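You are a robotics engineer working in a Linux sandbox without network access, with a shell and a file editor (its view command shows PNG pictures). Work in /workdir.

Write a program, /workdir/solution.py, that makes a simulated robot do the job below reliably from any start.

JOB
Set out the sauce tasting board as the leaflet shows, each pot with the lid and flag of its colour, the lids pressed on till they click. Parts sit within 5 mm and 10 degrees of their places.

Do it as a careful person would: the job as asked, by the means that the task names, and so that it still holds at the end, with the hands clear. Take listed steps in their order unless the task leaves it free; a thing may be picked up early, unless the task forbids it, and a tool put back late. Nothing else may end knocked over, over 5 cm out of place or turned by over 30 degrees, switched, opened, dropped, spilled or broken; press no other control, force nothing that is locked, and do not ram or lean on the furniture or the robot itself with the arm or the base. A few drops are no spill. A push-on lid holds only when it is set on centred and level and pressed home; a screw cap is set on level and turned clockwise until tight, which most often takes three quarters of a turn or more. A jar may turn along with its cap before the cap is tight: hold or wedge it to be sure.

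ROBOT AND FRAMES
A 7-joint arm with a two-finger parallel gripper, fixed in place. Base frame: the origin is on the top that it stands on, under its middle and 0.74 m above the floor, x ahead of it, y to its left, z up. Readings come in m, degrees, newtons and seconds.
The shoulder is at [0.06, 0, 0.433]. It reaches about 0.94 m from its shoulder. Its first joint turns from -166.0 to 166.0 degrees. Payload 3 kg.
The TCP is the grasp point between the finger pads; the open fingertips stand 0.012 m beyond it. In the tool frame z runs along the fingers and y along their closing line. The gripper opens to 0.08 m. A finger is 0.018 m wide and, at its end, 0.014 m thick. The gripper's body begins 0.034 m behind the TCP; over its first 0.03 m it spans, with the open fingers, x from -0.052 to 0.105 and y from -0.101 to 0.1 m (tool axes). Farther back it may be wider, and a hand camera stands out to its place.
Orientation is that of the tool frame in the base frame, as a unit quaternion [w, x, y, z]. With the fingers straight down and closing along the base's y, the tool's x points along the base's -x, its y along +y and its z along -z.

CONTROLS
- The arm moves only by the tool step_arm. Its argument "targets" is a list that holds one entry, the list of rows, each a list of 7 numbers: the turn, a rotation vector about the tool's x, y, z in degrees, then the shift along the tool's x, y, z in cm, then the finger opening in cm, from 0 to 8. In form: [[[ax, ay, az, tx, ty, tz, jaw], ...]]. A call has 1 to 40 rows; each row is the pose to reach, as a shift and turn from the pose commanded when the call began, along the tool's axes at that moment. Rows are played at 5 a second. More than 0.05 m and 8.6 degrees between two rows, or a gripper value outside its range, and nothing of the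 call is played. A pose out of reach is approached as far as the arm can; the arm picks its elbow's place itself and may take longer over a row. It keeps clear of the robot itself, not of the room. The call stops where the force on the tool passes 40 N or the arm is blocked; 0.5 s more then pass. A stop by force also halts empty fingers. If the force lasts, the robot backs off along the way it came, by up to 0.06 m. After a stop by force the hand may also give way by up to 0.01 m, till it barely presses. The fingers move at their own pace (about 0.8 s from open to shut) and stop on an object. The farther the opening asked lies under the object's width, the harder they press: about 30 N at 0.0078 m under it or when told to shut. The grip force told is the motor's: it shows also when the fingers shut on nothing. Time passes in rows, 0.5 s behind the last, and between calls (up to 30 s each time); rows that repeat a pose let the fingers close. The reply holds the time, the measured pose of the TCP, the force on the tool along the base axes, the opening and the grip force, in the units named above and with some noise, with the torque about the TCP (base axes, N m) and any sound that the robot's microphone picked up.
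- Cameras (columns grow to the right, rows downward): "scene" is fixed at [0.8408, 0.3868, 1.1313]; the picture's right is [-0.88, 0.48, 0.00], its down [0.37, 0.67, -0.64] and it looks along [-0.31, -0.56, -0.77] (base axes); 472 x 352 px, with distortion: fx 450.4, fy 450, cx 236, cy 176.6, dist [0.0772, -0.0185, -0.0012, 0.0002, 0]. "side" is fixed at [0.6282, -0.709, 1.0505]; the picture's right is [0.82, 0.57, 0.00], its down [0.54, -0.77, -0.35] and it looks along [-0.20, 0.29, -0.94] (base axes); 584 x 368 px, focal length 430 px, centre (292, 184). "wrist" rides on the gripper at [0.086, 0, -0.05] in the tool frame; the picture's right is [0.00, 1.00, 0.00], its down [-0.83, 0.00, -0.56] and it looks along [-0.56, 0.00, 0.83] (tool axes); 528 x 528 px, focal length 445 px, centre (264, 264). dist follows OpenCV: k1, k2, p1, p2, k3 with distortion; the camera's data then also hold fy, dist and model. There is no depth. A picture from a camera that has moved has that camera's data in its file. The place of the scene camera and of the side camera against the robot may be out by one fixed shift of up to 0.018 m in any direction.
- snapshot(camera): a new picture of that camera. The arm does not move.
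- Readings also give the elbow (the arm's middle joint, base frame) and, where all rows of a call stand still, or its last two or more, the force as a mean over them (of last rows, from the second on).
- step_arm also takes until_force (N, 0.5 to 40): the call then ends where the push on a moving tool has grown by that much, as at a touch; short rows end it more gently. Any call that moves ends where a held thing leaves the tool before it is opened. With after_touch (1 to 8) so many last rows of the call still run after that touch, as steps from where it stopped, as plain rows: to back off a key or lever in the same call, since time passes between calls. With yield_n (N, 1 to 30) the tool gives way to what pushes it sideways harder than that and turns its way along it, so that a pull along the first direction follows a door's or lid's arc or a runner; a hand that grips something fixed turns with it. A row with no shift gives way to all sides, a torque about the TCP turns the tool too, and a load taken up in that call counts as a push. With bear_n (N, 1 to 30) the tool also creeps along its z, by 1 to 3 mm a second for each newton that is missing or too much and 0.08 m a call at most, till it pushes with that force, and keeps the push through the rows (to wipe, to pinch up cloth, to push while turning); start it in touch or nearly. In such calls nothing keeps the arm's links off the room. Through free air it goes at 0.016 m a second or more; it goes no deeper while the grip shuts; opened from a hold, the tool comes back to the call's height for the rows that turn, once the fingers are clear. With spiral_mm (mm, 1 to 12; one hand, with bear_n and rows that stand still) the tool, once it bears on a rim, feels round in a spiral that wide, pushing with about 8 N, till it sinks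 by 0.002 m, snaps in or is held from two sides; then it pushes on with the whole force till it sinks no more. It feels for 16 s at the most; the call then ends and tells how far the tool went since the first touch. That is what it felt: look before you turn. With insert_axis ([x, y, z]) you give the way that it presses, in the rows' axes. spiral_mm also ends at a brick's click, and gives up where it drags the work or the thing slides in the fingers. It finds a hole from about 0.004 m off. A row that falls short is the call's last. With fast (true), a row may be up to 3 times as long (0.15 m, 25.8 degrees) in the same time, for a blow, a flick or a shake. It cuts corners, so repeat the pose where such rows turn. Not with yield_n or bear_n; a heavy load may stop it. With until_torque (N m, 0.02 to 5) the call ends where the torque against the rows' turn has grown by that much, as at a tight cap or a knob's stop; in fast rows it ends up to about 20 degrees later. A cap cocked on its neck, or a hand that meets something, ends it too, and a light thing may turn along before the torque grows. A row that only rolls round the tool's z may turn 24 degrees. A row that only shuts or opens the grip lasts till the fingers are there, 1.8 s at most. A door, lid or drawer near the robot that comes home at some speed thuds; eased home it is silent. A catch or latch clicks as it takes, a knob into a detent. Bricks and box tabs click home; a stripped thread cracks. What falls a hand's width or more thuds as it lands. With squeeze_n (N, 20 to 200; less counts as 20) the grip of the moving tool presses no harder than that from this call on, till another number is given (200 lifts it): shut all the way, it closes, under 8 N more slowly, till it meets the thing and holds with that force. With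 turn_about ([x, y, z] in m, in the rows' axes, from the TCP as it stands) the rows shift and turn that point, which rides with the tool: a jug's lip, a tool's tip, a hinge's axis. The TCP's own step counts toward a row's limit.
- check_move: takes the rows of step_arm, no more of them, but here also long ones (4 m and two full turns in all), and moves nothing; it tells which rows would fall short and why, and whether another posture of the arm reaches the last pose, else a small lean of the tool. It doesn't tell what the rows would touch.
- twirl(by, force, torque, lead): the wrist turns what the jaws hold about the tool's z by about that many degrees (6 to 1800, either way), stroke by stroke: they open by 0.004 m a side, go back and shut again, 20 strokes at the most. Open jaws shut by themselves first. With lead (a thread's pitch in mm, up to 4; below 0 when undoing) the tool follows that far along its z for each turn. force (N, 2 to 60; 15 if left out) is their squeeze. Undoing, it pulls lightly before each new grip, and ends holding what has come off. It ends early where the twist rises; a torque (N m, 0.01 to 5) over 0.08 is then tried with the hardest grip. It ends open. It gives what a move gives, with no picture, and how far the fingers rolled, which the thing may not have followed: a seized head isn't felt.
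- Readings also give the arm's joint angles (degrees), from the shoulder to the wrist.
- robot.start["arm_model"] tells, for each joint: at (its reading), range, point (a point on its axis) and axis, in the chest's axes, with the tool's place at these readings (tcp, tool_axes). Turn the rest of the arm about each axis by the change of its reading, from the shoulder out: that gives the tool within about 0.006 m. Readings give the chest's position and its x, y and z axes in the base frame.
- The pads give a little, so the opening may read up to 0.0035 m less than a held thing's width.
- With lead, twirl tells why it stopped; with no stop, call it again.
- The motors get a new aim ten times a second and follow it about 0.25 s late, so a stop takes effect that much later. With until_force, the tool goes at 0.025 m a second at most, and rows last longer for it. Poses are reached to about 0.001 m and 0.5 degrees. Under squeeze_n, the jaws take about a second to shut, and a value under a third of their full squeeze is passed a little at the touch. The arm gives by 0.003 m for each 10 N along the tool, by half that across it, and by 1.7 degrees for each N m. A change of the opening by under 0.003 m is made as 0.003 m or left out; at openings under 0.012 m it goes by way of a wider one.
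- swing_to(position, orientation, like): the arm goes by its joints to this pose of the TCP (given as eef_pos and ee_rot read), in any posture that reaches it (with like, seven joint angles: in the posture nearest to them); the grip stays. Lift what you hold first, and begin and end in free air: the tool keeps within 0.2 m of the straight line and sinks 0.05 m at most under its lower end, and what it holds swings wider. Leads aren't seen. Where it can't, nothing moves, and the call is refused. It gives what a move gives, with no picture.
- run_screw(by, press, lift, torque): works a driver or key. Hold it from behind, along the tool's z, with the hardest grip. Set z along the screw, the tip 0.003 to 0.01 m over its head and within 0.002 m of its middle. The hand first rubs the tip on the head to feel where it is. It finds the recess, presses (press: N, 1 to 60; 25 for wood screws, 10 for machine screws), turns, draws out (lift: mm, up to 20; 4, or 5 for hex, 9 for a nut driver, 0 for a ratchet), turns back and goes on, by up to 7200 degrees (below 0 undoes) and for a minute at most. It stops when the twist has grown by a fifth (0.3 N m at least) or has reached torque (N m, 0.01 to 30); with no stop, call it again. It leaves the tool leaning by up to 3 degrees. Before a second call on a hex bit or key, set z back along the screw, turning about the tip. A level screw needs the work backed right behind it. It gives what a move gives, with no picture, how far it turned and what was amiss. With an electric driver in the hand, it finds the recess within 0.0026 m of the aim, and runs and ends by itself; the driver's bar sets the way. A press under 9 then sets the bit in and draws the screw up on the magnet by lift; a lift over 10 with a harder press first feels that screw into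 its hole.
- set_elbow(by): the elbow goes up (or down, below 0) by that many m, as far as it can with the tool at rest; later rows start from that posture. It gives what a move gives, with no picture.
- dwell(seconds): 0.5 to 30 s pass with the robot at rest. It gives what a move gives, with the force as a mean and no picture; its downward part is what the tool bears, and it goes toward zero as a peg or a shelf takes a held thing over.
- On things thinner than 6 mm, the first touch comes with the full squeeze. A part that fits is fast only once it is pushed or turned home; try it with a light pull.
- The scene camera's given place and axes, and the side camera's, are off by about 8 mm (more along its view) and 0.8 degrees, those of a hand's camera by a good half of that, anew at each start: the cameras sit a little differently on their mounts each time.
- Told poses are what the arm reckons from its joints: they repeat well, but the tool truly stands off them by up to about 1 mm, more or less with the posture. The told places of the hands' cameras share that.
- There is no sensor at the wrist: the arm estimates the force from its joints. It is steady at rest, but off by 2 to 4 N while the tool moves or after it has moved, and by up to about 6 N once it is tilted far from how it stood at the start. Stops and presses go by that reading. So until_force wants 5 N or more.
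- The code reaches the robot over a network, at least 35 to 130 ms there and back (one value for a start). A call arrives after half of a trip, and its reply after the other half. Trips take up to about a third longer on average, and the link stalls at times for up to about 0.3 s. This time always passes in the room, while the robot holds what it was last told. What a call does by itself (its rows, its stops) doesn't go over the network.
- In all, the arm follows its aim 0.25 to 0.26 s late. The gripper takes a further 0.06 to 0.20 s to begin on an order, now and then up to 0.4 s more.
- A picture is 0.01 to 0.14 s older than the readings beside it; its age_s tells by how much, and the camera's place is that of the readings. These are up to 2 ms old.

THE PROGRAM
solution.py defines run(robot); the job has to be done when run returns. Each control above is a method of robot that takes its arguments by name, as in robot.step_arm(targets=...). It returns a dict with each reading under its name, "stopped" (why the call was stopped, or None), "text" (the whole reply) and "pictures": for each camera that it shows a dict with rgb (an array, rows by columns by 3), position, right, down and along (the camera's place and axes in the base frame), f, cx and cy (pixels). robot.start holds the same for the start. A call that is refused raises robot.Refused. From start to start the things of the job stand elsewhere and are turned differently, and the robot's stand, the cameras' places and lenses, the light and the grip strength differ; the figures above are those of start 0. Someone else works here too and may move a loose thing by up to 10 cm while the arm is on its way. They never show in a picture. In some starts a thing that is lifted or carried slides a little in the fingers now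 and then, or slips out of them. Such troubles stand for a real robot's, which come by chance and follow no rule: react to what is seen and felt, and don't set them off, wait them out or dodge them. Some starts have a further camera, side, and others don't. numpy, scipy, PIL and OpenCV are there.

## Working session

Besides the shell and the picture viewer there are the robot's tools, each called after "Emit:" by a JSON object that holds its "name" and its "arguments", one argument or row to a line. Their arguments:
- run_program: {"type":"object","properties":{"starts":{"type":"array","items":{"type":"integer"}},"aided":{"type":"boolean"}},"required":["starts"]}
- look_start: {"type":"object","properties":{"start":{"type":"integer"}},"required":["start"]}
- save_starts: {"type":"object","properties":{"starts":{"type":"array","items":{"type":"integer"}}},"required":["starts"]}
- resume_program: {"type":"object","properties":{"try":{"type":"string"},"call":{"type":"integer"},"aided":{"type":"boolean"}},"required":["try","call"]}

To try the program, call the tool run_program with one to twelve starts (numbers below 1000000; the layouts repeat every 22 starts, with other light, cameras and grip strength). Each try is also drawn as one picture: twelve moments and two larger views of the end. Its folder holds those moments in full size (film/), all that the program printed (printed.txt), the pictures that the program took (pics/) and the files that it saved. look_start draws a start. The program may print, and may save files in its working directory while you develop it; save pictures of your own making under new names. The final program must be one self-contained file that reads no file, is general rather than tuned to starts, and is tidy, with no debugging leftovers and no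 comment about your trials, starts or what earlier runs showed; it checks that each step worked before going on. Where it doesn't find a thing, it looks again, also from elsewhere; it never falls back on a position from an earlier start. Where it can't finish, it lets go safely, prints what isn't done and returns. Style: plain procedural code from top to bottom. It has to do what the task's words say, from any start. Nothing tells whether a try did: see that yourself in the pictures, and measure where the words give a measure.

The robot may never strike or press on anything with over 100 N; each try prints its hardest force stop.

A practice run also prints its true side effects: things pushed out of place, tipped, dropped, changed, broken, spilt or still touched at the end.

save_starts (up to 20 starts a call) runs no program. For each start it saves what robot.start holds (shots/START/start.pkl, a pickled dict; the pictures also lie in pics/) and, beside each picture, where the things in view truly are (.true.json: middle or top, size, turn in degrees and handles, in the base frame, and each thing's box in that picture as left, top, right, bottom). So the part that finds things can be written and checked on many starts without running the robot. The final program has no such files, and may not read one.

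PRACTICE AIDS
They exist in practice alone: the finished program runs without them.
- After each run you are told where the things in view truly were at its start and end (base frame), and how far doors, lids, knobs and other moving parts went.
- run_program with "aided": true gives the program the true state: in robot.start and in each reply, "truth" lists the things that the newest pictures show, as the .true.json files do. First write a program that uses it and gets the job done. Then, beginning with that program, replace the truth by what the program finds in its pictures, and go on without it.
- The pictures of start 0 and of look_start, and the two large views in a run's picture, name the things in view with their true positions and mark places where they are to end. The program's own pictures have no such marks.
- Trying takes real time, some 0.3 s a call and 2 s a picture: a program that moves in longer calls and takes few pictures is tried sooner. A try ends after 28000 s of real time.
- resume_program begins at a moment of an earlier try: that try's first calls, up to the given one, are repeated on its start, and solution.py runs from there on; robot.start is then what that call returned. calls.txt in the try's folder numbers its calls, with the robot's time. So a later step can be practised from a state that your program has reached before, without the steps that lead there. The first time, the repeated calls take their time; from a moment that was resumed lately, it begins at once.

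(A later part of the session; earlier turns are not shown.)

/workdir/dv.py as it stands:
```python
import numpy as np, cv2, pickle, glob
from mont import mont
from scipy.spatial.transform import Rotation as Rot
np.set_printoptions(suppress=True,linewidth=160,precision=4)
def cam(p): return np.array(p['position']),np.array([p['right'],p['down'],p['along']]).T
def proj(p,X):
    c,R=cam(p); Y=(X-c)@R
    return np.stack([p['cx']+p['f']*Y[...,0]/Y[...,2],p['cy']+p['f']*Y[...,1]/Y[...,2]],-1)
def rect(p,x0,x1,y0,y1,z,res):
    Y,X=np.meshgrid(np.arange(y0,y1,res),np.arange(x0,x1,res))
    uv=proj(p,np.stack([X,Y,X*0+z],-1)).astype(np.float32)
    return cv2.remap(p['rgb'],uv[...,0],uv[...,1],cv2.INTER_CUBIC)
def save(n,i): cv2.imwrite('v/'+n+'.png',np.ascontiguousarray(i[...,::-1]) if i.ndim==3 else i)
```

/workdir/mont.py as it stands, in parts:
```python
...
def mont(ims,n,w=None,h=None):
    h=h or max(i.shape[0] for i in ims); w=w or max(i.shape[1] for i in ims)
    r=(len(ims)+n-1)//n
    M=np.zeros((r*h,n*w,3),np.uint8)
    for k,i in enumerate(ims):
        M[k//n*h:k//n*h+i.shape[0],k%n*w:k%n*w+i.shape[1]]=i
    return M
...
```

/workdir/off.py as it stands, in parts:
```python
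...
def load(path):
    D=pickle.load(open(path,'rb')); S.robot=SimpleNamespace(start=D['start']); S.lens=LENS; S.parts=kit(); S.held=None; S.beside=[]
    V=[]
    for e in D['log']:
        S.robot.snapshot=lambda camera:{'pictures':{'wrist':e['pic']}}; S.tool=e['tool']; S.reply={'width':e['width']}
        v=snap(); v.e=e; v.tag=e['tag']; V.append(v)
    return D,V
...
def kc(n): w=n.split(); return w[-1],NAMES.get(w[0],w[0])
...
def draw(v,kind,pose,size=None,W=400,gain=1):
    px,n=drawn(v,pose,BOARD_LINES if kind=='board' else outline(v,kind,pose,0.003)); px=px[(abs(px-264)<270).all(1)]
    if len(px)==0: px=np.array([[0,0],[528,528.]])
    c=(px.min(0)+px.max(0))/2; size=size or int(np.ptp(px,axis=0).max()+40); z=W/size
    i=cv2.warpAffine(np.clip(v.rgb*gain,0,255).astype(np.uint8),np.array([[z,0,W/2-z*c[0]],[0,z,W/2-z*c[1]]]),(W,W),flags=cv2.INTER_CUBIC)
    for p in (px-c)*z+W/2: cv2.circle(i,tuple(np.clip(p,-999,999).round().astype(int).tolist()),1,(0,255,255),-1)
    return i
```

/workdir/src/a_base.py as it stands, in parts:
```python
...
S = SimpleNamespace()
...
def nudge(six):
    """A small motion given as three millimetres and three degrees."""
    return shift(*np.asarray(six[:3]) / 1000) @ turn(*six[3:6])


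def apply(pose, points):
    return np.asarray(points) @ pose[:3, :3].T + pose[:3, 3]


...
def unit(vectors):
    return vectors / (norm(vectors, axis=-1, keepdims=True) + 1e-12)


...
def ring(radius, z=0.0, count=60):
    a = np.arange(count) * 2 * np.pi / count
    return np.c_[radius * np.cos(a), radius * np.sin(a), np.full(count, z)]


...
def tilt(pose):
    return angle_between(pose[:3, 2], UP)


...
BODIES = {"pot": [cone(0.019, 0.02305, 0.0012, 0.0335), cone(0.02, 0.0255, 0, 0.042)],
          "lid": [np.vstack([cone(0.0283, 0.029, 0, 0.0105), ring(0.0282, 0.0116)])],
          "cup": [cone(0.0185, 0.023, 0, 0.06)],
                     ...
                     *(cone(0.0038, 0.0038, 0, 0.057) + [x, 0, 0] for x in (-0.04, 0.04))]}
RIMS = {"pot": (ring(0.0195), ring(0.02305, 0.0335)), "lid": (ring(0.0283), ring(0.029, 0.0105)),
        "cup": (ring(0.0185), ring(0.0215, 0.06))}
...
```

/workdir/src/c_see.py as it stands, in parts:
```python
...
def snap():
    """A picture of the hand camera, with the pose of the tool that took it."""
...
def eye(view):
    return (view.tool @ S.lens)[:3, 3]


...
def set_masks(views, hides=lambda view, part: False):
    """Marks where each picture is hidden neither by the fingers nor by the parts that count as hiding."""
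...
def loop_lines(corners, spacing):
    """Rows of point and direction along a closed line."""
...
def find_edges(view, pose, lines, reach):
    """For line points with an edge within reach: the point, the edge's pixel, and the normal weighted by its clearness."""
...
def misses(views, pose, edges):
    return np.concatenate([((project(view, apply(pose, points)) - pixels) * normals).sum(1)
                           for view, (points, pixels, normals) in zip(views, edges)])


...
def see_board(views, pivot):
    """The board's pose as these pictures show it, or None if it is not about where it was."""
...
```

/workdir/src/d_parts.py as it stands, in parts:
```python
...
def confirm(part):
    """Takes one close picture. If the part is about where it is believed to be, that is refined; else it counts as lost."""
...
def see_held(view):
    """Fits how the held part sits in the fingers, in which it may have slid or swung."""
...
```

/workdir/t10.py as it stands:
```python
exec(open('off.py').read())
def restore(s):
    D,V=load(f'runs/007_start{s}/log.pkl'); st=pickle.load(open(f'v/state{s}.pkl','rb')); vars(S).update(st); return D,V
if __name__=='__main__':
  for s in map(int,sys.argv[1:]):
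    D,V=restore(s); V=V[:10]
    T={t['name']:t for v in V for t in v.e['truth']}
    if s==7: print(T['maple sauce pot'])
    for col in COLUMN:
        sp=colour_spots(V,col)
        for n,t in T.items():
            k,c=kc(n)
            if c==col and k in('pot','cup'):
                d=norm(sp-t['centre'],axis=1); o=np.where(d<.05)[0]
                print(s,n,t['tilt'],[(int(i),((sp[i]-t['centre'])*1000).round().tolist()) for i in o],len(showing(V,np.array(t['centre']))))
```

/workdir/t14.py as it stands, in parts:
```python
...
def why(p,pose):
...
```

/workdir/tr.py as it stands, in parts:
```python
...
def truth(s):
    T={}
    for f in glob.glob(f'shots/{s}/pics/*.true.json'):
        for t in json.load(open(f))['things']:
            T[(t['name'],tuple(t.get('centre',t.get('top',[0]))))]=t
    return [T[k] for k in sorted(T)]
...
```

```bash
cd /workdir && cat >> off.py <<'E'
import copy
_cache={}
def shot(run,n):
    """Restores the state at the picture of call n and returns its view."""
    d=glob.glob(f'runs/{run}')[0]
    if d not in _cache: _cache[d]=pickle.load(open(d+'/snaps.pkl','rb')),sorted(glob.glob(d+'/pics/*_wrist.png'),key=lambda f:int(f.split('/')[-1].split('_')[0]))[1:]
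    D,F=_cache[d]; k=[e['n'] for e in D['snaps']].index(n); e=D['snaps'][k]
    vars(S).update(copy.deepcopy(e['state'])); pic=dict(e['pic'],rgb=cv2.imread(F[k])[...,::-1].copy())
    S.robot=SimpleNamespace(start=D['start'],snapshot=lambda camera:{'pictures':{'wrist':pic}})
    v=snap(); v.truth=e['truth']; v.raw=pic['rgb']; v.n=n; set_masks([v]); return v
def shots(run):
    d=glob.glob(f'runs/{run}')[0]; return pickle.load(open(d+'/snaps.pkl','rb'))['snaps']
def true_of(v,p,near):
    T=[t for t in v.truth if kc(t['name'])==(p.kind,p.colour)]
    return min(T,key=lambda t:norm(t['centre']-near),default=None)
def P(name): return next(p for p in S.parts if p.colour+'_'+p.kind==name.rstrip('+-') and (p.kind!='handle' or (p.place[1,3]>0)==('+' in name)))
E
cat > t9.py <<'E'
exec(open('off.py').read())
ims=[]
for n in (137,282,54):
    v=shot('011_start2',n); see_held(v); ims.append(draw(v,S.held.kind,v.tool@inv(S.grip),W=780,gain=2))
v=shot('011_start2',243); p=P('green_lid'); confirm(p); ims.append(draw(v,'lid',p.pose,W=780,gain=2))
save('s',mont(ims,2)); print(v.truth[0],v.f)
print([t for t in v.truth if 'lid' in t['name']])
E
python3 t9.py
```

```text
{'name': 'maple sauce pot', 'centre': [0.317, -0.469, 0.043], 'size': [0.051, 0.051, 0.042], 'yaw': 9.0, 'tilt': 0, 'foot_top_z': [0.022, 0.064]} 444.8
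[{'name': 'yellow pot lid', 'centre': [0.355, -0.123, 0.016], 'size': [0.058, 0.058, 0.012], 'yaw': 90.0, 'tilt': 0, 'foot_top_z': [0.01, 0.022]}, {'name': 'orange pot lid', 'centre': [0.319, -0.399, 0.066], 'size': [0.058, 0.058, 0.012], 'yaw': 82.0, 'tilt': 12, 'foot_top_z': [0.052, 0.08]}, {'name': 'red pot lid', 'centre': [0.355, -0.033, 0.016], 'size': [0.058, 0.058, 0.012], 'yaw': 90.0, 'tilt': 0, 'foot_top_z': [0.01, 0.022]}, {'name': 'green pot lid', 'centre': [0.317, -0.252, 0.062], 'size': [0.058, 0.058, 0.012], 'yaw': 67.0, 'tilt': 0, 'foot_top_z': [0.056, 0.068]}]
```

View /workdir/v/s.png

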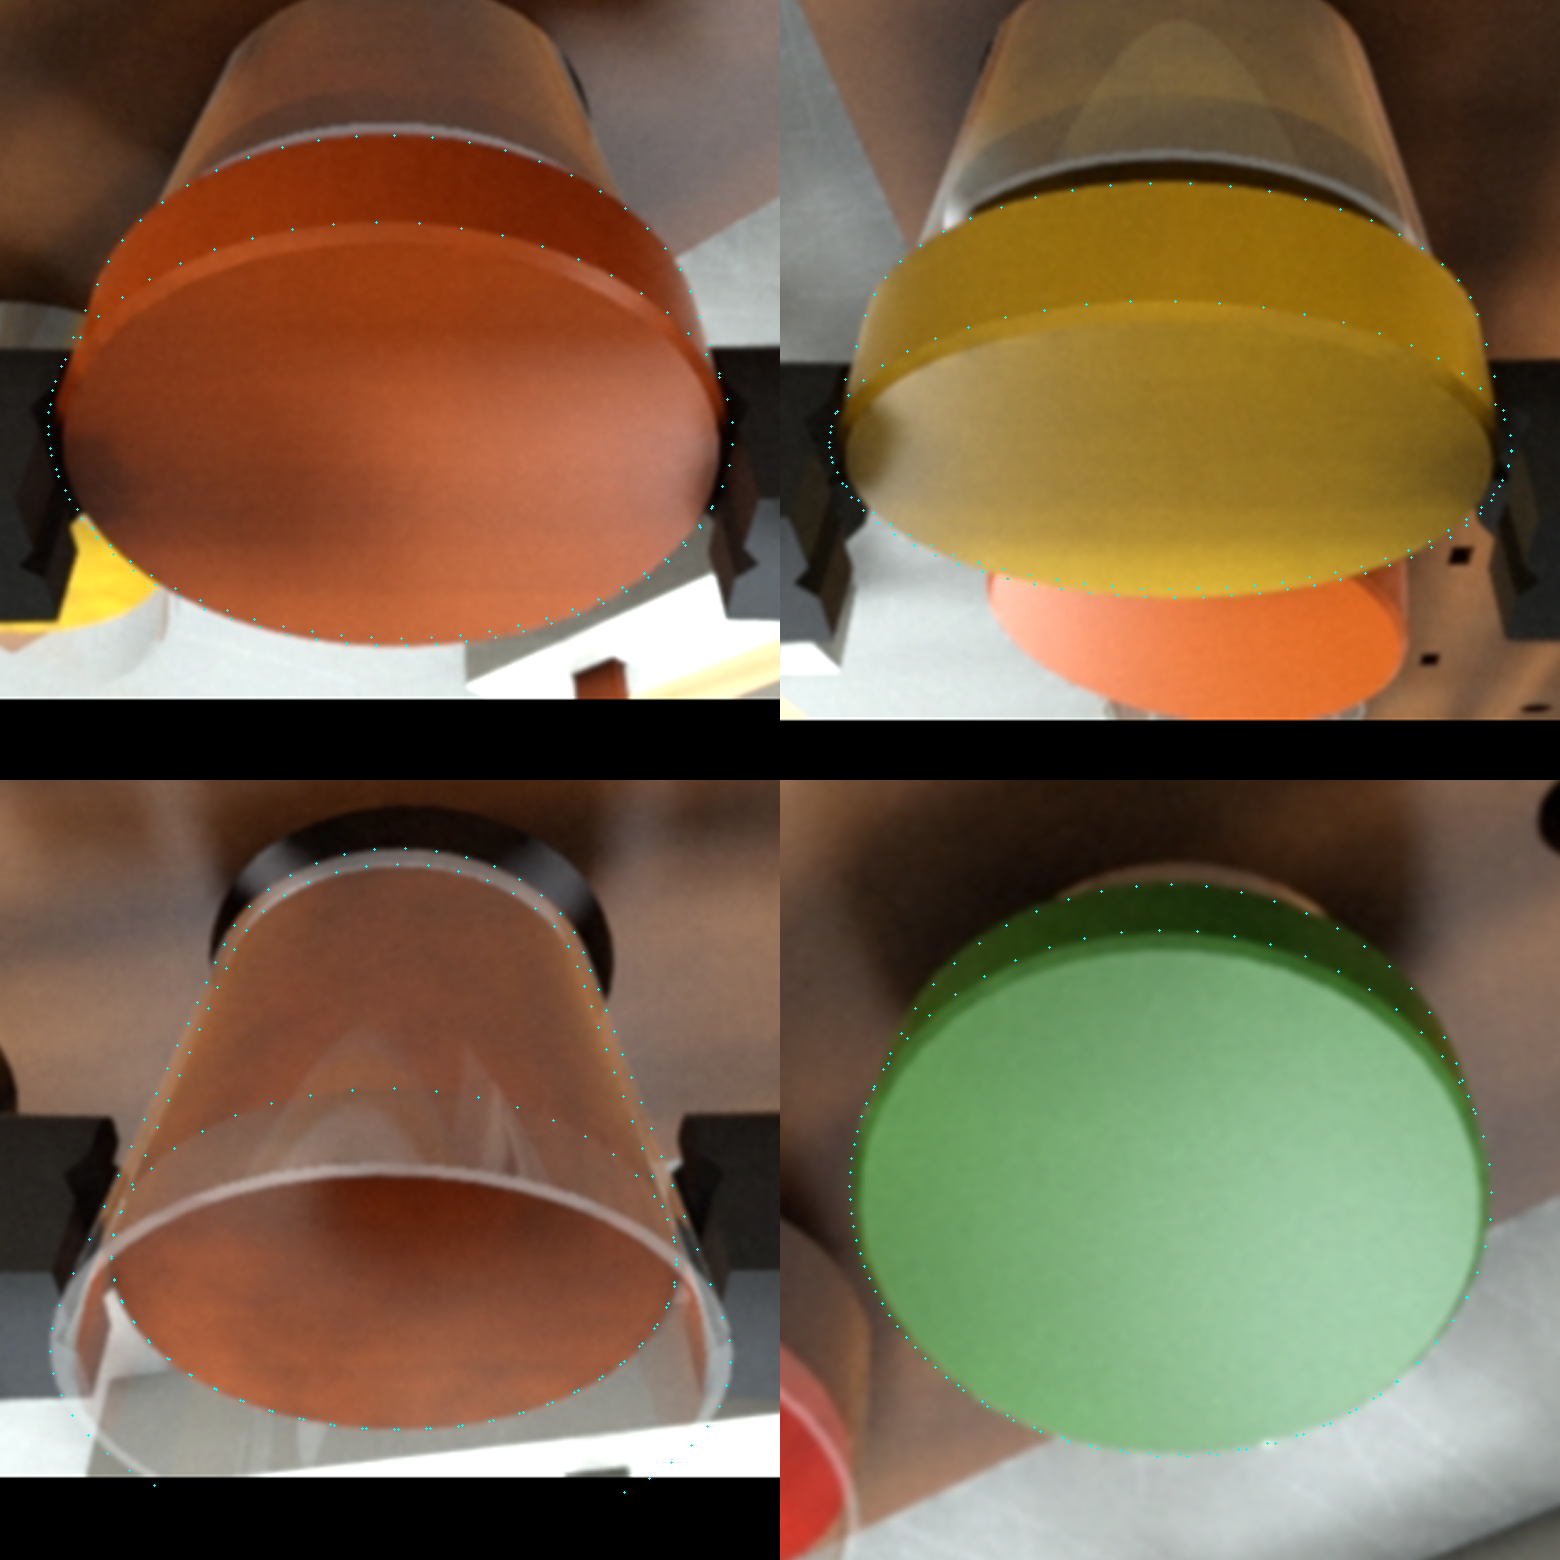

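```bash
cd /workdir && grep -h -E "confirm .*_lid|insert" runs/011_start{2,5,6}/log.txt | cut -c1-150 | grep -A1 _lid | grep -v '^--' | head -60; grep -n -E "PLAN.*(flag|handle)|confirm.*(flag|handle)|see_held|insert|lose" runs/011_start6/log.txt | sed -n '/flag/,$p' | cut -c1-170
```

```text
 222.7 #129  confirm orange_lid 0.12 at [471 -165 16] tilt 0 err [0.2 0.3 0.0] ttilt 0 moved [-0.4 0.0 -0.0] 
 271.0 #168  !insert False 
 275.2 #171  !confirm orange_lid -0.40 LOST was at [322 -401 74] tilt 9 err [2.5 -1.8 7.8] ttilt 12 
 372.9 #212  confirm green_lid 0.09 at [445 -1 16] tilt 0 err [0.1 0.5 0.0] ttilt 0 moved [-0.6 0.4 0.0] 
 410.5 #240  insert True click
 414.9 #243  confirm green_lid 0.09 at [316 -252 64] tilt 0 err [-0.7 0.3 1.8] ttilt 0 moved [-0.3 -0.3 -0.4] inplace
 481.4 #274  confirm yellow_lid 0.14 at [355 -123 16] tilt 0 err [0.5 -0.0 0.0] ttilt 0 moved [-0.2 -0.3 0.0] 
 531.8 #314  !insert False 
 535.8 #317  !confirm yellow_lid -0.56 LOST was at [316 -469 75] tilt 0 err [-0.8 0.3 12.4] ttilt 0 
 699.0 #387  confirm red_lid 0.13 at [355 -33 16] tilt 0 err [-0.1 -0.0 0.0] ttilt 0 moved [-0.5 -0.1 0.0] 
 751.5 #427  !insert False 
 755.6 #430  !confirm red_lid -0.75 LOST was at [318 -324 79] tilt 0 err [1.7 -0.4 15.6] ttilt 0 
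1012.2 #553  insert True 
 191.3 #116  confirm green_lid 0.12 at [493 7 13] tilt 14 err [-0.5 0.5 0.8] ttilt 13 moved [0.2 0.5 0.1] 
 237.1 #155  !insert False 
 241.2 #158  !confirm green_lid -0.32 LOST was at [317 -252 75] tilt 0 err [1.2 -0.3 11.6] ttilt 0 
 325.7 #200  confirm orange_lid 0.14 at [457 -182 16] tilt 0 err [-0.1 -0.1 0.0] ttilt 0 moved [-0.3 -0.1 0.0] 
 403.6 #246  confirm yellow_lid 0.14 at [355 -122 16] tilt 0 err [0.2 0.5 0.0] ttilt 0 moved [0.2 0.6 0.0] 
 454.5 #285  !insert False 
 458.8 #288  !confirm yellow_lid -0.58 LOST was at [317 -468 74] tilt 0 err [-0.1 -0.0 10.9] ttilt 0 
 574.4 #357  confirm red_lid 0.14 at [310 32 13] tilt 15 err [-0.3 0.8 0.1] ttilt 15 moved [-0.2 0.7 -0.2] 
 624.0 #396  !insert False 
 628.1 #399  !confirm red_lid -0.42 LOST was at [317 -324 76] tilt 0 err [-0.2 1.2 13.1] ttilt 0 
 791.5 #488  confirm orange_lid 0.14 at [402 -206 16] tilt 0 err [-0.3 0.0 0.0] ttilt 0 moved [-0.0 0.5 0.0] 
 847.7 #532  !insert False 
 851.8 #535  !confirm orange_lid -0.25 LOST was at [317 -396 75] tilt 0 err [-1.6 1.1 8.2] ttilt 9 
1133.0 #671  insert True 
 201.8 #117  confirm green_lid 0.11 at [477 -30 16] tilt 0 err [-0.4 -0.9 0.0] ttilt 0 moved [-0.1 -1.1 0.0] 
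 249.9 #159  !insert False 
 253.9 #162  !confirm green_lid -0.28 LOST was at [316 -252 77] tilt 0 err [-4.1 -0.7 9.9] ttilt 12 
 330.9 #203  confirm orange_lid 0.11 at [503 -357 13] tilt 14 err [-0.6 -0.3 -0.1] ttilt 14 moved [0.2 -0.0 0.2] 
 383.1 #245  !insert False 
 387.0 #248  !confirm orange_lid -0.39 LOST was at [316 -396 76] tilt 0 err [-2.5 1.0 9.6] ttilt 11 
 544.1 #317  confirm red_lid 0.14 at [359 -46 16] tilt 0 err [-0.3 -0.3 0.0] ttilt 0 moved [0.2 -0.3 0.0] 
 577.5 #339  insert True click
 581.5 #342  confirm red_lid 0.12 at [316 -324 63] tilt 0 err [-0.5 0.0 0.9] ttilt 0 moved [1.1 1.2 -0.0] inplace
 661.9 #384  confirm yellow_lid 0.14 at [349 -132 16] tilt 0 err [-0.1 -0.5 0.0] ttilt 0 moved [0.1 -0.7 0.0] 
 693.4 #405  insert True click
 697.5 #408  confirm yellow_lid 0.12 at [316 -468 64] tilt 0 err [-0.9 -0.2 1.5] ttilt 0 moved [0.9 1.0 -0.1] inplace
 813.4 #461  confirm green_lid 0.11 at [319 -251 68] tilt 13 err [-0.6 0.3 0.7] ttilt 12 moved [-0.6 0.3 0.6] 
 836.1 #475  insert True click
 840.2 #478  confirm green_lid 0.11 at [317 -252 63] tilt 0 err [-1.2 -0.4 1.0] ttilt 0 moved [1.3 1.1 -0.1] inplace
 940.3 #534  insert True 
806: 903.8 #517 == PLAN yellow_flag final cost 0.1 lean 0,0 
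808: 916.3 #520  confirm yellow_flag 0.14 at [440 -326 50] tilt 0 err [-0.4 -0.2 0.0] ttilt 0 moved [0.2 0.1 0.0] 
814: 931.2 #527   see_held [-1.5 -0.1 -1.0][0.1 -0.3 0.0] [0.68, 0.62, 0.62, 0.63] at [269 -470 107] tilt 0 err [-0.9 -0.2 1.1] ttilt 0
817: 933.0 #529   see_held [-0.4 -0.1 -0.3][-0.2 0.8 0.0] [0.6, 0.6, 0.62, 0.61] at [269 -469 82] tilt 1 err [-0.3 -0.9 0.9] ttilt 0
824: 940.3 #534  insert True 
827: 944.4 #537  confirm yellow_flag 0.10 at [269 -467 63] tilt 0 err [-0.2 2.0 1.1] ttilt 0 moved [0.3 1.6 -0.1] inplace
828: 944.4 #537 == PLAN red_flag final cost 0.2 lean 0,0 
833: 952.3 #541  confirm red_flag 0.16 at [440 -258 50] tilt 0 err [-0.2 -0.0 0.0] ttilt 0 moved [0.5 0.1 0.0] 
839: 967.4 #548   see_held [-1.1 -0.2 -0.9][-0.0 0.1 -0.0] [0.7, 0.65, 0.65, 0.65] at [268 -325 109] tilt 0 err [-0.9 -1.4 0.9] ttilt 0
842: 969.2 #550   see_held [-0.2 -0.0 -0.2][-0.1 0.6 0.0] [0.67, 0.65, 0.69, 0.65] at [268 -324 83] tilt 1 err [-0.3 -1.1 -0.0] ttilt 0
850: 977.7 #556  insert True 
853: 981.9 #559  confirm red_flag 0.16 at [268 -324 62] tilt 0 err [-0.8 0.2 0.3] ttilt 0 moved [-0.1 0.9 -0.1] inplace
854: 981.9 #559 == PLAN green_flag final cost 2.1 lean 0,0 
856: 984.4 #562  confirm green_flag 0.16 at [440 -395 50] tilt 0 err [-0.4 -0.8 0.0] ttilt 0 moved [0.2 -0.7 0.0] 
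861: 995.8 #568   see_held [-0.3 -0.1 -0.2][-0.0 0.4 0.0] [0.7, 0.67, 0.65, 0.66] at [268 -252 107] tilt 0 err [-0.2 -1.5 0.7] ttilt 0
864: 997.7 #570   see_held [-0.0 -0.0 0.0][-0.0 0.3 0.0] [0.7, 0.66, 0.67, 0.69] at [268 -252 81] tilt 0 err [-0.7 -0.4 0.3] ttilt 0
872:1005.9 #576  insert True 
875:1010.0 #579  confirm green_flag 0.17 at [269 -252 62] tilt 0 err [-0.2 0.1 0.3] ttilt 0 moved [0.3 0.0 -0.1] inplace
876:1010.0 #579 == PLAN orange_flag final cost 3.8 lean 0,0 
878:1012.6 #582  confirm orange_flag 0.15 at [439 -462 50] tilt 0 err [-0.6 -0.2 0.0] ttilt 0 moved [-0.0 -0.2 0.0] 
883:1024.0 #588   see_held [-0.6 -0.1 -0.5][0.0 0.4 0.0] [0.69, 0.61, 0.6, 0.62] at [268 -396 107] tilt 0 err [-1.0 -0.6 1.1] ttilt 0
886:1025.8 #590   see_held [-0.1 -0.0 0.1][-0.0 0.2 0.0] [0.64, 0.64, 0.64, 0.64] at [268 -395 81] tilt 1 err [-0.6 -0.2 0.4] ttilt 0
894:1034.3 #596  insert True 
897:1038.4 #599  confirm orange_flag -0.04 at [265 -395 63] tilt 0 err [-1.9 1.5 0.9] ttilt 3 moved [-3.6 1.5 0.1] inplace
905:1056.2 #608   see_held [-0.9 0.1 -0.3][-0.1 -1.2 0.0] [0.44, 0.44, 0.42, 0.43] at [228 -288 111] tilt 1 err [-1.2 0.1 0.2] ttilt 0
908:1058.1 #610   see_held [0.4 -0.1 -0.4][-0.1 -0.2 0.0] [0.44, 0.43, 0.45, 0.46] at [226 -289 86] tilt 0 err [-1.1 0.2 0.2] ttilt 1
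916:1066.5 #616  insert True 
927:1085.8 #628   see_held [0.4 -0.0 -0.4][0.1 -1.3 0.0] [0.44, 0.47, 0.47, 0.38] at [226 -432 113] tilt 1 err [-0.5 0.6 -0.1] ttilt 0
930:1087.7 #630   see_held [0.2 -0.0 -0.2][0.1 -0.1 0.0] [0.45, 0.47, 0.46, 0.44] at [226 -432 88] tilt 0 err [-0.6 0.4 -0.3] ttilt 1
935:1093.2 #633  insert True 
939:1097.3 #636 == PLAN black_handle- final cost 3.7 lean 24,24 
941:1101.0 #639  confirm black_handle- 0.30 at [237 -120 46] tilt 0 err [-0.5 -0.0 -0.5] ttilt 0 moved [-0.2 -0.2 0.0] 
946:1113.6 #645   see_held [-0.3 -0.1 -1.0][0.1 0.8 0.0] [0.63, 0.3, 0.64, 0.59] at [275 -516 104] tilt 1 err [-1.3 0.4 1.9] ttilt 1
949:1115.4 #647   see_held [-0.7 -0.0 -0.5][0.1 -0.1 0.0] [0.61, 0.62, 0.55, 0.46] at [276 -517 78] tilt 0 err [-0.4 0.3 1.2] ttilt 1
954:1121.9 #650  insert True 
957:1126.0 #653  confirm black_handle- 0.29 at [274 -516 59] tilt 0 err [-1.1 0.2 1.3] ttilt 0 moved [-0.8 1.3 0.1] inplace
958:1126.0 #653 == PLAN black_handle+ final cost 3.7 lean 27,27 
960:1130.0 #656  confirm black_handle+ 0.24 at [237 -40 46] tilt 0 err [-0.6 -0.2 -0.5] ttilt 0 moved [-0.2 -0.5 0.0] 
969:1143.0 #664   see_held [0.9 -0.1 -2.2][-0.2 0.3 -0.2] [0.65, 0.6, 0.67, 0.63] at [276 -204 104] tilt 0 err [-0.9 0.4 0.3] ttilt 1
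972:1144.9 #666   see_held [0.7 -0.0 -1.3][0.5 -0.8 0.2] [0.69, 0.53, 0.42, 0.64] at [276 -204 78] tilt 1 err [-0.2 0.3 2.2] ttilt 1
978:1151.6 #670  insert True 
981:1155.5 #673  confirm black_handle+ 0.26 at [275 -203 60] tilt 0 err [-0.7 0.5 1.8] ttilt 0 moved [0.3 0.4 -0.0] inplace
```

```bash
cd /workdir && cat > t15.py <<'E'
exec(open('off.py').read())
import re
# joint fit of lid profile
obs=[]
def rings(d): return [(d[0],0),(d[1],d[2]),(d[3],d[4])]
def lines(v,pose,d,k):
    r,z=rings(d)[k]; L=loop_lines(ring(1,0,120),2*np.pi/120); e=apply(inv(pose),eye(v))
    if k<2: L=L[(L[:,:2]@e[:2])>r/1000+.15*norm(e[:2])]
    L[:,:2]=unit(L[:,:2])*r/1000; L[:,2]=z/1000; return L
for run in ('011_start2','011_start5','011_start6'):
    log=open(f'runs/{run}/log.txt').read()
    for n,name,x,y,z,t,rest in re.findall(r'#(\d+)  confirm (\w+_lid) \S+ at \[(\S+) (\S+) (\S+)\] tilt (\d+)(.*)',log):
        if t!='0': continue
        v=shot(run,int(n)); p=P(name); confirm(p); pose=p.pose.copy(); seated='inplace' in rest
        if seated: S.board=see_board([v],S.board@p.place); ref=S.board@p.place
        else: ref=pose.copy(); ref[2,3]=.0105
        set_masks([v]); obs.append(dict(v=v,lens=S.lens,pose=pose,ref=ref,kind='seat' if seated else 'mat',name=name))
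        if not seated:
            k=[e['n'] for e in shots(run)]; v=shot(run,k[k.index(int(n))+1])
            if S.held: ref=v.tool@inv(S.grip); see_held(v); v.mask[8:-8,8:-8]=1; obs.append(dict(v=v,lens=S.lens,pose=v.tool@inv(S.grip),ref=ref,kind='hand',name=name))
d=np.array([28.4,29,10.2,28.9,11.9]); X=np.r_[d,np.zeros(5*len(obs))]
def poses(X): return [o['pose']@nudge([*X[5+5*i:10+5*i],0]) for i,o in enumerate(obs)]
for reach in (4,3,2,2):
    E=[]
    for o,pose in zip(obs,poses(X)):
        S.lens=o['lens']; E.append([find_edges(o['v'],pose,lines(o['v'],pose,X,k),reach) for k in range(3)])
    def res(X):
        R=[]
        for o,pose,e in zip(obs,poses(X),E):
            S.lens=o['lens']
            for (r,z),(pts,px,nr) in zip(rings(X),e):
                q=np.c_[unit(pts[:,:2])*r,np.full(len(pts),z)]/1000; R.append(misses([o['v']],pose,[(q,px,nr)]))
            dd=(pose[:3,3]-o['ref'][:3,3])*1000
            R.append(dd*{'mat':[0,0,1],'seat':[2,2,2],'hand':[.5,.5,1]}[o['kind']]); R.append(np.degrees(pose[:2,2])*{'mat':3,'seat':1,'hand':.5}[o['kind']])
        return np.concatenate(R)
    r=least_squares(res,X,loss='soft_l1',f_scale=.4,max_nfev=12); X=r.x; print(X[:5],np.median(abs(r.fun)))
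for o,pose in zip(obs,poses(X)): print(o['kind'],o['name'],o['v'].tool[:3,:3].T@(pose[:3,3]-o['ref'][:3,3])*1000,round(tilt(pose),1))
ims=[]
for o,pose in [(o,p) for o,p in zip(obs,poses(X)) if o['kind']=='hand'][::2][:4]:
    S.lens=o['lens']; outline=lambda v,k,p,s:np.vstack([lines(v,p,X,k) for k in range(3)]); ims.append(draw(o['v'],'lid',pose,W=700,gain=2)[80:620])
save('s',mont(ims,2))
E
timeout 550 python3 -u t15.py
```

```text
[28.36 28.46 10.06 28.9  11.59] 0.37926034732573655
[28.57 28.65 10.24 28.95 11.14] 0.2961152421890264
[28.85 29.   10.5  29.02 10.59] 0.16491853970886772
[28.92 29.1  10.58 29.02 10.47] 0.14926097824992263
mat orange_lid [-0.2  -0.01 -0.04] 0.3
hand orange_lid [ 0.13  0.44 -0.48] 0.5
mat green_lid [-0.18 -0.04  0.18] 0.4
hand green_lid [0.98 0.34 0.07] 0.1
seat green_lid [ 0.46 -0.51 -0.5 ] 0.2
mat yellow_lid [-0.55  0.01  0.36] 0.3
hand yellow_lid [-1.6   0.58  0.  ] 0.5
mat red_lid [-0.44 -0.01  0.66] 0.4
hand red_lid [ 1.2   0.4  -0.17] 0.8
mat orange_lid [-0.14 -0.02  0.34] 0.3
mat yellow_lid [-0.47  0.04  0.05] 0.4
hand yellow_lid [ 0.97 -0.22 -1.51] 0.4
mat orange_lid [-0.21  0.   -0.02] 0.1
hand orange_lid [-1.63 -0.03 -0.54] 0.5
mat green_lid [-0.15  0.    0.22] 0.1
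hand green_lid [ 0.51 -0.17 -0.14] 0.6
mat red_lid [-0.24  0.01  0.34] 0.1
hand red_lid [-0.04 -0.15 -1.08] 0.2
seat red_lid [-0.67 -0.05 -0.43] 0.4
mat yellow_lid [-0.26 -0.02  0.12] 0.0
hand yellow_lid [-1.31 -0.29 -1.63] 1.0
seat yellow_lid [-0.51  0.35 -0.5 ] 0.2
seat green_lid [-0.88 -0.23 -0.19] 0.2
```

View /workdir/v/s.png

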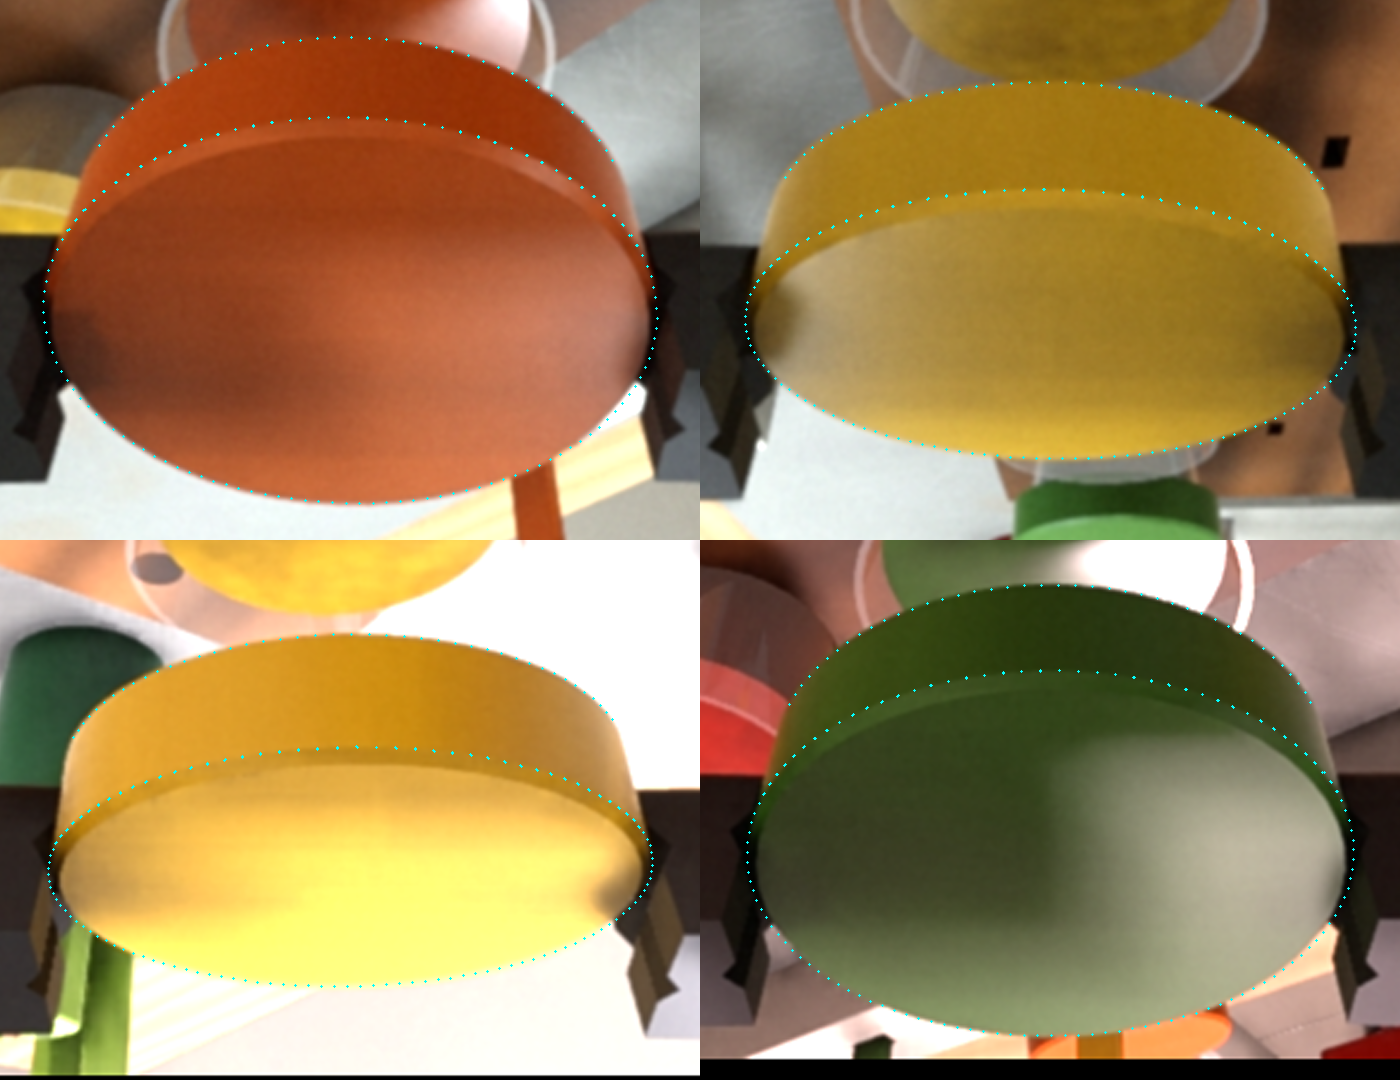

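```bash
cd /workdir && sed -i 's/cone(0.0283, 0.029, 0, 0.0105), ring(0.0282, 0.0116)/cone(0.029, 0.029, 0, 0.0105), ring(0.028, 0.0115)/; s/"lid": (ring(0.0283)/"lid": (ring(0.029)/' src/a_base.py && sed -i 's/d=np.array(\[28.4,29,10.2,28.9,11.9\])/d=np.array([29,29,10.5,28,11.5])/; s/v.mask\[8:-8,8:-8\]=1; //' t15.py && timeout 550 python3 -u t15.py
```

```text
[28.86 29.21 10.64 28.25 11.75] 0.21061473267778946
[28.85 29.21 10.64 28.26 11.77] 0.2086724821048602
[28.89 29.21 10.61 28.22 11.69] 0.19511293114777933
[28.9  29.21 10.61 28.21 11.69] 0.19010577808937915
mat orange_lid [ 0.21  0.02 -0.17] 0.4
hand orange_lid [-0.02  0.43  0.06] 0.3
mat green_lid [ 0.36 -0.04 -0.22] 0.6
hand green_lid [0.77 0.34 0.67] 0.6
seat green_lid [ 0.4  -0.69 -0.22] 0.8
mat yellow_lid [0.31 0.06 0.21] 0.6
hand yellow_lid [-1.76  0.53  0.76] 0.5
mat red_lid [0.48 0.03 0.31] 0.7
hand red_lid [1.26 0.35 0.38] 0.4
mat orange_lid [ 0.69 -0.09 -0.71] 1.3
mat yellow_lid [0.25 0.01 0.13] 0.4
hand yellow_lid [ 0.43 -0.22 -0.49] 0.7
mat orange_lid [ 0.54 -0.06 -0.34] 0.8
hand orange_lid [-1.92 -0.1   0.14] 0.3
mat green_lid [ 0.2  -0.03  0.19] 0.6
hand green_lid [ 0.37 -0.17  0.42] 0.4
mat red_lid [ 0.42 -0.03  0.01] 0.8
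hand red_lid [-0.3  -0.15 -0.44] 0.6
seat red_lid [-0.54 -0.05 -0.19] 0.4
mat yellow_lid [ 0.41 -0.06 -0.13] 0.9
hand yellow_lid [-1.81 -0.01 -0.63] 0.4
seat yellow_lid [-0.3   0.31 -0.48] 0.6
seat green_lid [-0.81 -0.22  0.1 ] 0.5
```

```bash
cd /workdir && sed -i 's/"lid": \[np.vstack(\[cone(0.029, 0.029, 0, 0.0105), ring(0.028, 0.0115)\])\]/"lid": [cone(0.02895, 0.02905, 0, 0.0105)]/' src/a_base.py && grep -n "flag" runs/011_start5/log.txt | grep -v ' \. ' | cut -c1-170 | head; grep -n -E "handle-|see_held|insert" runs/011_start2/log.txt | grep -v ' \. ' | sed -n '/handle-/,$p' | cut -c1-170; sed -n '/PLAN black_handle-/,$p' runs/011_start2/log.txt | grep -v ' fit ' | sed -n 8,28p | cut -c1-220
cat > t9.py <<'E'
exec(open('t14.py').read())
k=[e['n'] for e in shots('011_start5')]; v=shot('011_start5',k[-10])
for n in ('yellow_flag','green_flag'):
    p=P(n); why(p,p.pose); why(p,S.board@p.place)
for p in S.parts: print(p.colour,p.kind,p.pose is not None and (p.pose[:3,3]*1000,round(tilt(p.pose))))
E
python3 t9.py
```

```text
952:1067.8 #651 == PLAN red_flag final cost 1.4 lean 12,12 
958:1107.0 #656  confirm red_flag 0.05 at [440 -258 50] tilt 0 err [0.1 -0.1 0.0] ttilt 0 moved [0.1 0.0 0.0] 
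978:1137.2 #674  confirm red_flag 0.10 at [269 -324 63] tilt 0 err [0.3 0.0 0.9] ttilt 0 moved [-0.2 -0.7 -0.1] inplace
979:1137.2 #674 == PLAN orange_flag final cost 4.9 lean 24,24 
982:1144.2 #678  confirm orange_flag 0.12 at [441 -462 50] tilt 0 err [0.7 -0.4 0.0] ttilt 0 moved [0.4 -0.4 -0.0] 
1001:1169.5 #695  confirm orange_flag 0.10 at [270 -397 62] tilt 0 err [0.7 -0.6 0.2] ttilt 0 moved [-0.1 -0.1 0.0] inplace
1310:1474.7 #901 END ['yellow_pot', 'orange_pot', 'red_pot', 'green_pot', 'yellow_lid', 'orange_lid', 'red_lid', 'green_lid', 'yellow_flag', 'green_flag'] real 1493s pics
1015:1195.3 #667 == PLAN black_handle- final cost 3.7 lean 27,27 
1017:1197.7 #670  confirm black_handle- 0.25 at [238 -40 46] tilt 0 err [0.4 0.3 -0.5] ttilt 0 moved [-0.0 0.0 -0.0] 
1022:1214.5 #676   see_held [0.3 0.3 -0.5][-0.2 0.0 -0.1] [0.63, 0.39, 0.36, 0.37] at [275 -516 101] tilt 0 err [0.5 0.4 0.3] ttilt 0
1025:1216.5 #678   see_held [0.1 0.1 -0.2][0.5 0.2 0.2] [0.67, 0.55, 0.36, 0.37] at [274 -516 75] tilt 0 err [0.1 -0.7 0.4] ttilt 0
1033:1226.4 #684  insert True 
1036:1230.5 #687  confirm black_handle- 0.23 at [276 -521 58] tilt 0 err [0.9 -2.4 -0.0] ttilt 6 moved [-0.3 -3.4 0.1] 
1037:1230.5 #687 == PLAN black_handle- final cost 2.7 lean 17,17 
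1042:1237.5 #691  confirm black_handle- 0.18 at [276 -521 58] tilt 0 err [1.1 -2.2 -0.2] ttilt 6 moved [0.2 0.3 -0.2] 
1047:1247.7 #697   see_held [1.2 0.5 -1.2][-0.2 -0.9 -0.2] [0.52, 0.52, 0.41, 0.41] at [276 -516 103] tilt 1 err [0.7 -2.5 1.8] ttilt 5
1050:1249.7 #699   see_held [-0.0 -0.0 0.3][0.7 0.8 0.2] [0.61, 0.5, 0.52, 0.35] at [275 -516 76] tilt 1 err [-0.2 -3.0 1.4] ttilt 5
1055:1254.0 #703   see_held [0.1 0.0 0.2][0.8 1.4 0.2] [0.6, 0.5, 0.51, 0.39] at [275 -516 78] tilt 2 err [-0.3 -2.9 0.5] ttilt 6
1063:1261.3 #710   see_held [0.1 -0.0 0.2][0.6 1.4 0.2] [0.59, 0.58, 0.48, 0.39] at [275 -516 78] tilt 2 err [-1.4 -3.6 0.9] ttilt 6
1071:1268.7 #717   see_held [-0.3 -0.2 0.7][-0.2 1.8 0.0] [0.56, 0.35, 0.47, 0.54] at [274 -516 78] tilt 1 err [-1.6 -3.3 -0.5] ttilt 8
1077:1274.1 #722   see_held [-0.2 -0.1 0.5][-0.3 1.9 0.0] [0.55, 0.43, 0.43, 0.56] at [275 -516 76] tilt 2 err [-1.1 -4.4 -0.7] ttilt 9
1083:1279.7 #726  !insert False 
1086:1283.9 #729  !confirm black_handle- -0.55 LOST was at [276 -516 76] tilt 0 err [-3.4 23.1 41.1] ttilt 128 
1191:1363.0 #768 END ['yellow_pot', 'orange_pot', 'red_pot', 'yellow_lid', 'orange_lid', 'red_lid', 'orange_flag', 'black_handle-'] real 1422s pics 185
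1214.5 #676   see_held [0.3 0.3 -0.5][-0.2 0.0 -0.1] [0.63, 0.39, 0.36, 0.37] at [275 -516 101] tilt 0 err [0.5 0.4 0.3] ttilt 0
1214.5 #676   see_board [-0.3 -0.5 -0.1][0.0 -0.0 -0.1] total [0.3 -0.3 0.3][0.0 0.1 -0.0] 0.76
1216.5 #677   . step_ 5  [275.1 -516.2 104.9] F [-0 0 0] w13.0 q [-17 62 -50 103 34 60 -84]  
1216.5 #678   see_held [0.1 0.1 -0.2][0.5 0.2 0.2] [0.67, 0.55, 0.36, 0.37] at [274 -516 75] tilt 0 err [0.1 -0.7 0.4] ttilt 0
1216.5 #678   see_board [0.1 0.0 0.1][-0.0 0.0 0.0] total [0.4 -0.2 0.4][0.0 0.1 -0.0] 0.76
1218.1 #679   . step_ 3  [275.1 -516.1 103.3] F [-0 1 -1] w13.0 q [-18 62 -50 103 34 60 -85]  
1219.0 #680   . step_ 2  [276.1 -516.4 103.7] F [0 0 -2] w13.0 q [-18 62 -50 103 34 61 -84]  
1220.2 #681   . step_ 2  [276.8 -517.1 104.6] F [-0 0 -2] w13.0 q [-18 62 -50 102 34 61 -84]  
1221.2 #682   . step_ 2  [276.9 -517.0 104.6] F [-0 0 -2] w13.0 q [-18 62 -50 102 34 61 -84]  
1224.1 #683   . step_ 13 {'until_force': 8} [276.9 -516.9 87.7] F [-1 0 1] w13.0 q [-19 63 -48 101 34 60 -84] STOP stopped in row 11: the force on the tool changed by as much as was asked; the commanded pose now lies on 
1226.4 #684   . step_ 11 {'until_force': 26} [277.1 -518.6 87.4] F [-1 -4 0] w13.0 q [-19 63 -48 101 34 59 -84] STOP stopped in row 9: the force on the tool changed by as much as was asked; the commanded pose now lies on
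1226.4 #684  insert True 
1228.6 #685  . step_ 7  [277.0 -516.2 87.0] F [-1 -2 -1] w26.0 q [-19 63 -48 102 34 59 -84]  
1230.5 #686  . step_ 7  [301.1 -528.6 140.8] F [-1 1 -2] w26.0 q [-18 59 -50 99 30 66 -82]  
1230.5 #687  confirm black_handle- 0.23 at [276 -521 58] tilt 0 err [0.9 -2.4 -0.0] ttilt 6 moved [-0.3 -3.4 0.1] 
1230.5 #687 == PLAN black_handle- final cost 2.7 lean 17,17 
1230.5 #687   swing
1233.2 #688    . step_ 7  [334.8 -545.4 299.8] F [-1 1 -0] w26.0 q [-15 50 -59 90 23 83 -80]  
1235.7 #689    . swing   [304.3 -550.5 299.9] F [0 1 -1] w26.0 q [-64 26 -1 99 -6 70 -63]  
1237.5 #690   . step_ 6  [289.5 -534.3 145.8] F [0 -0 0] w26.0 q [-63 38 -2 106 -6 52 -62]  
1237.5 #691  confirm black_handle- 0.18 at [276 -521 58] tilt 0 err [1.1 -2.2 -0.2] ttilt 6 moved [0.2 0.3 -0.2] Traceback (most recent call last):
  File "/workdir/t9.py", line 4, in <module>
    p=P(n); why(p,p.pose); why(p,S.board@p.place)
            ~~~^^^^^^^^^^
  File "<string>", line 6, in why
TypeError: ways_to_grip() missing 1 required positional argument: 'fine'
```

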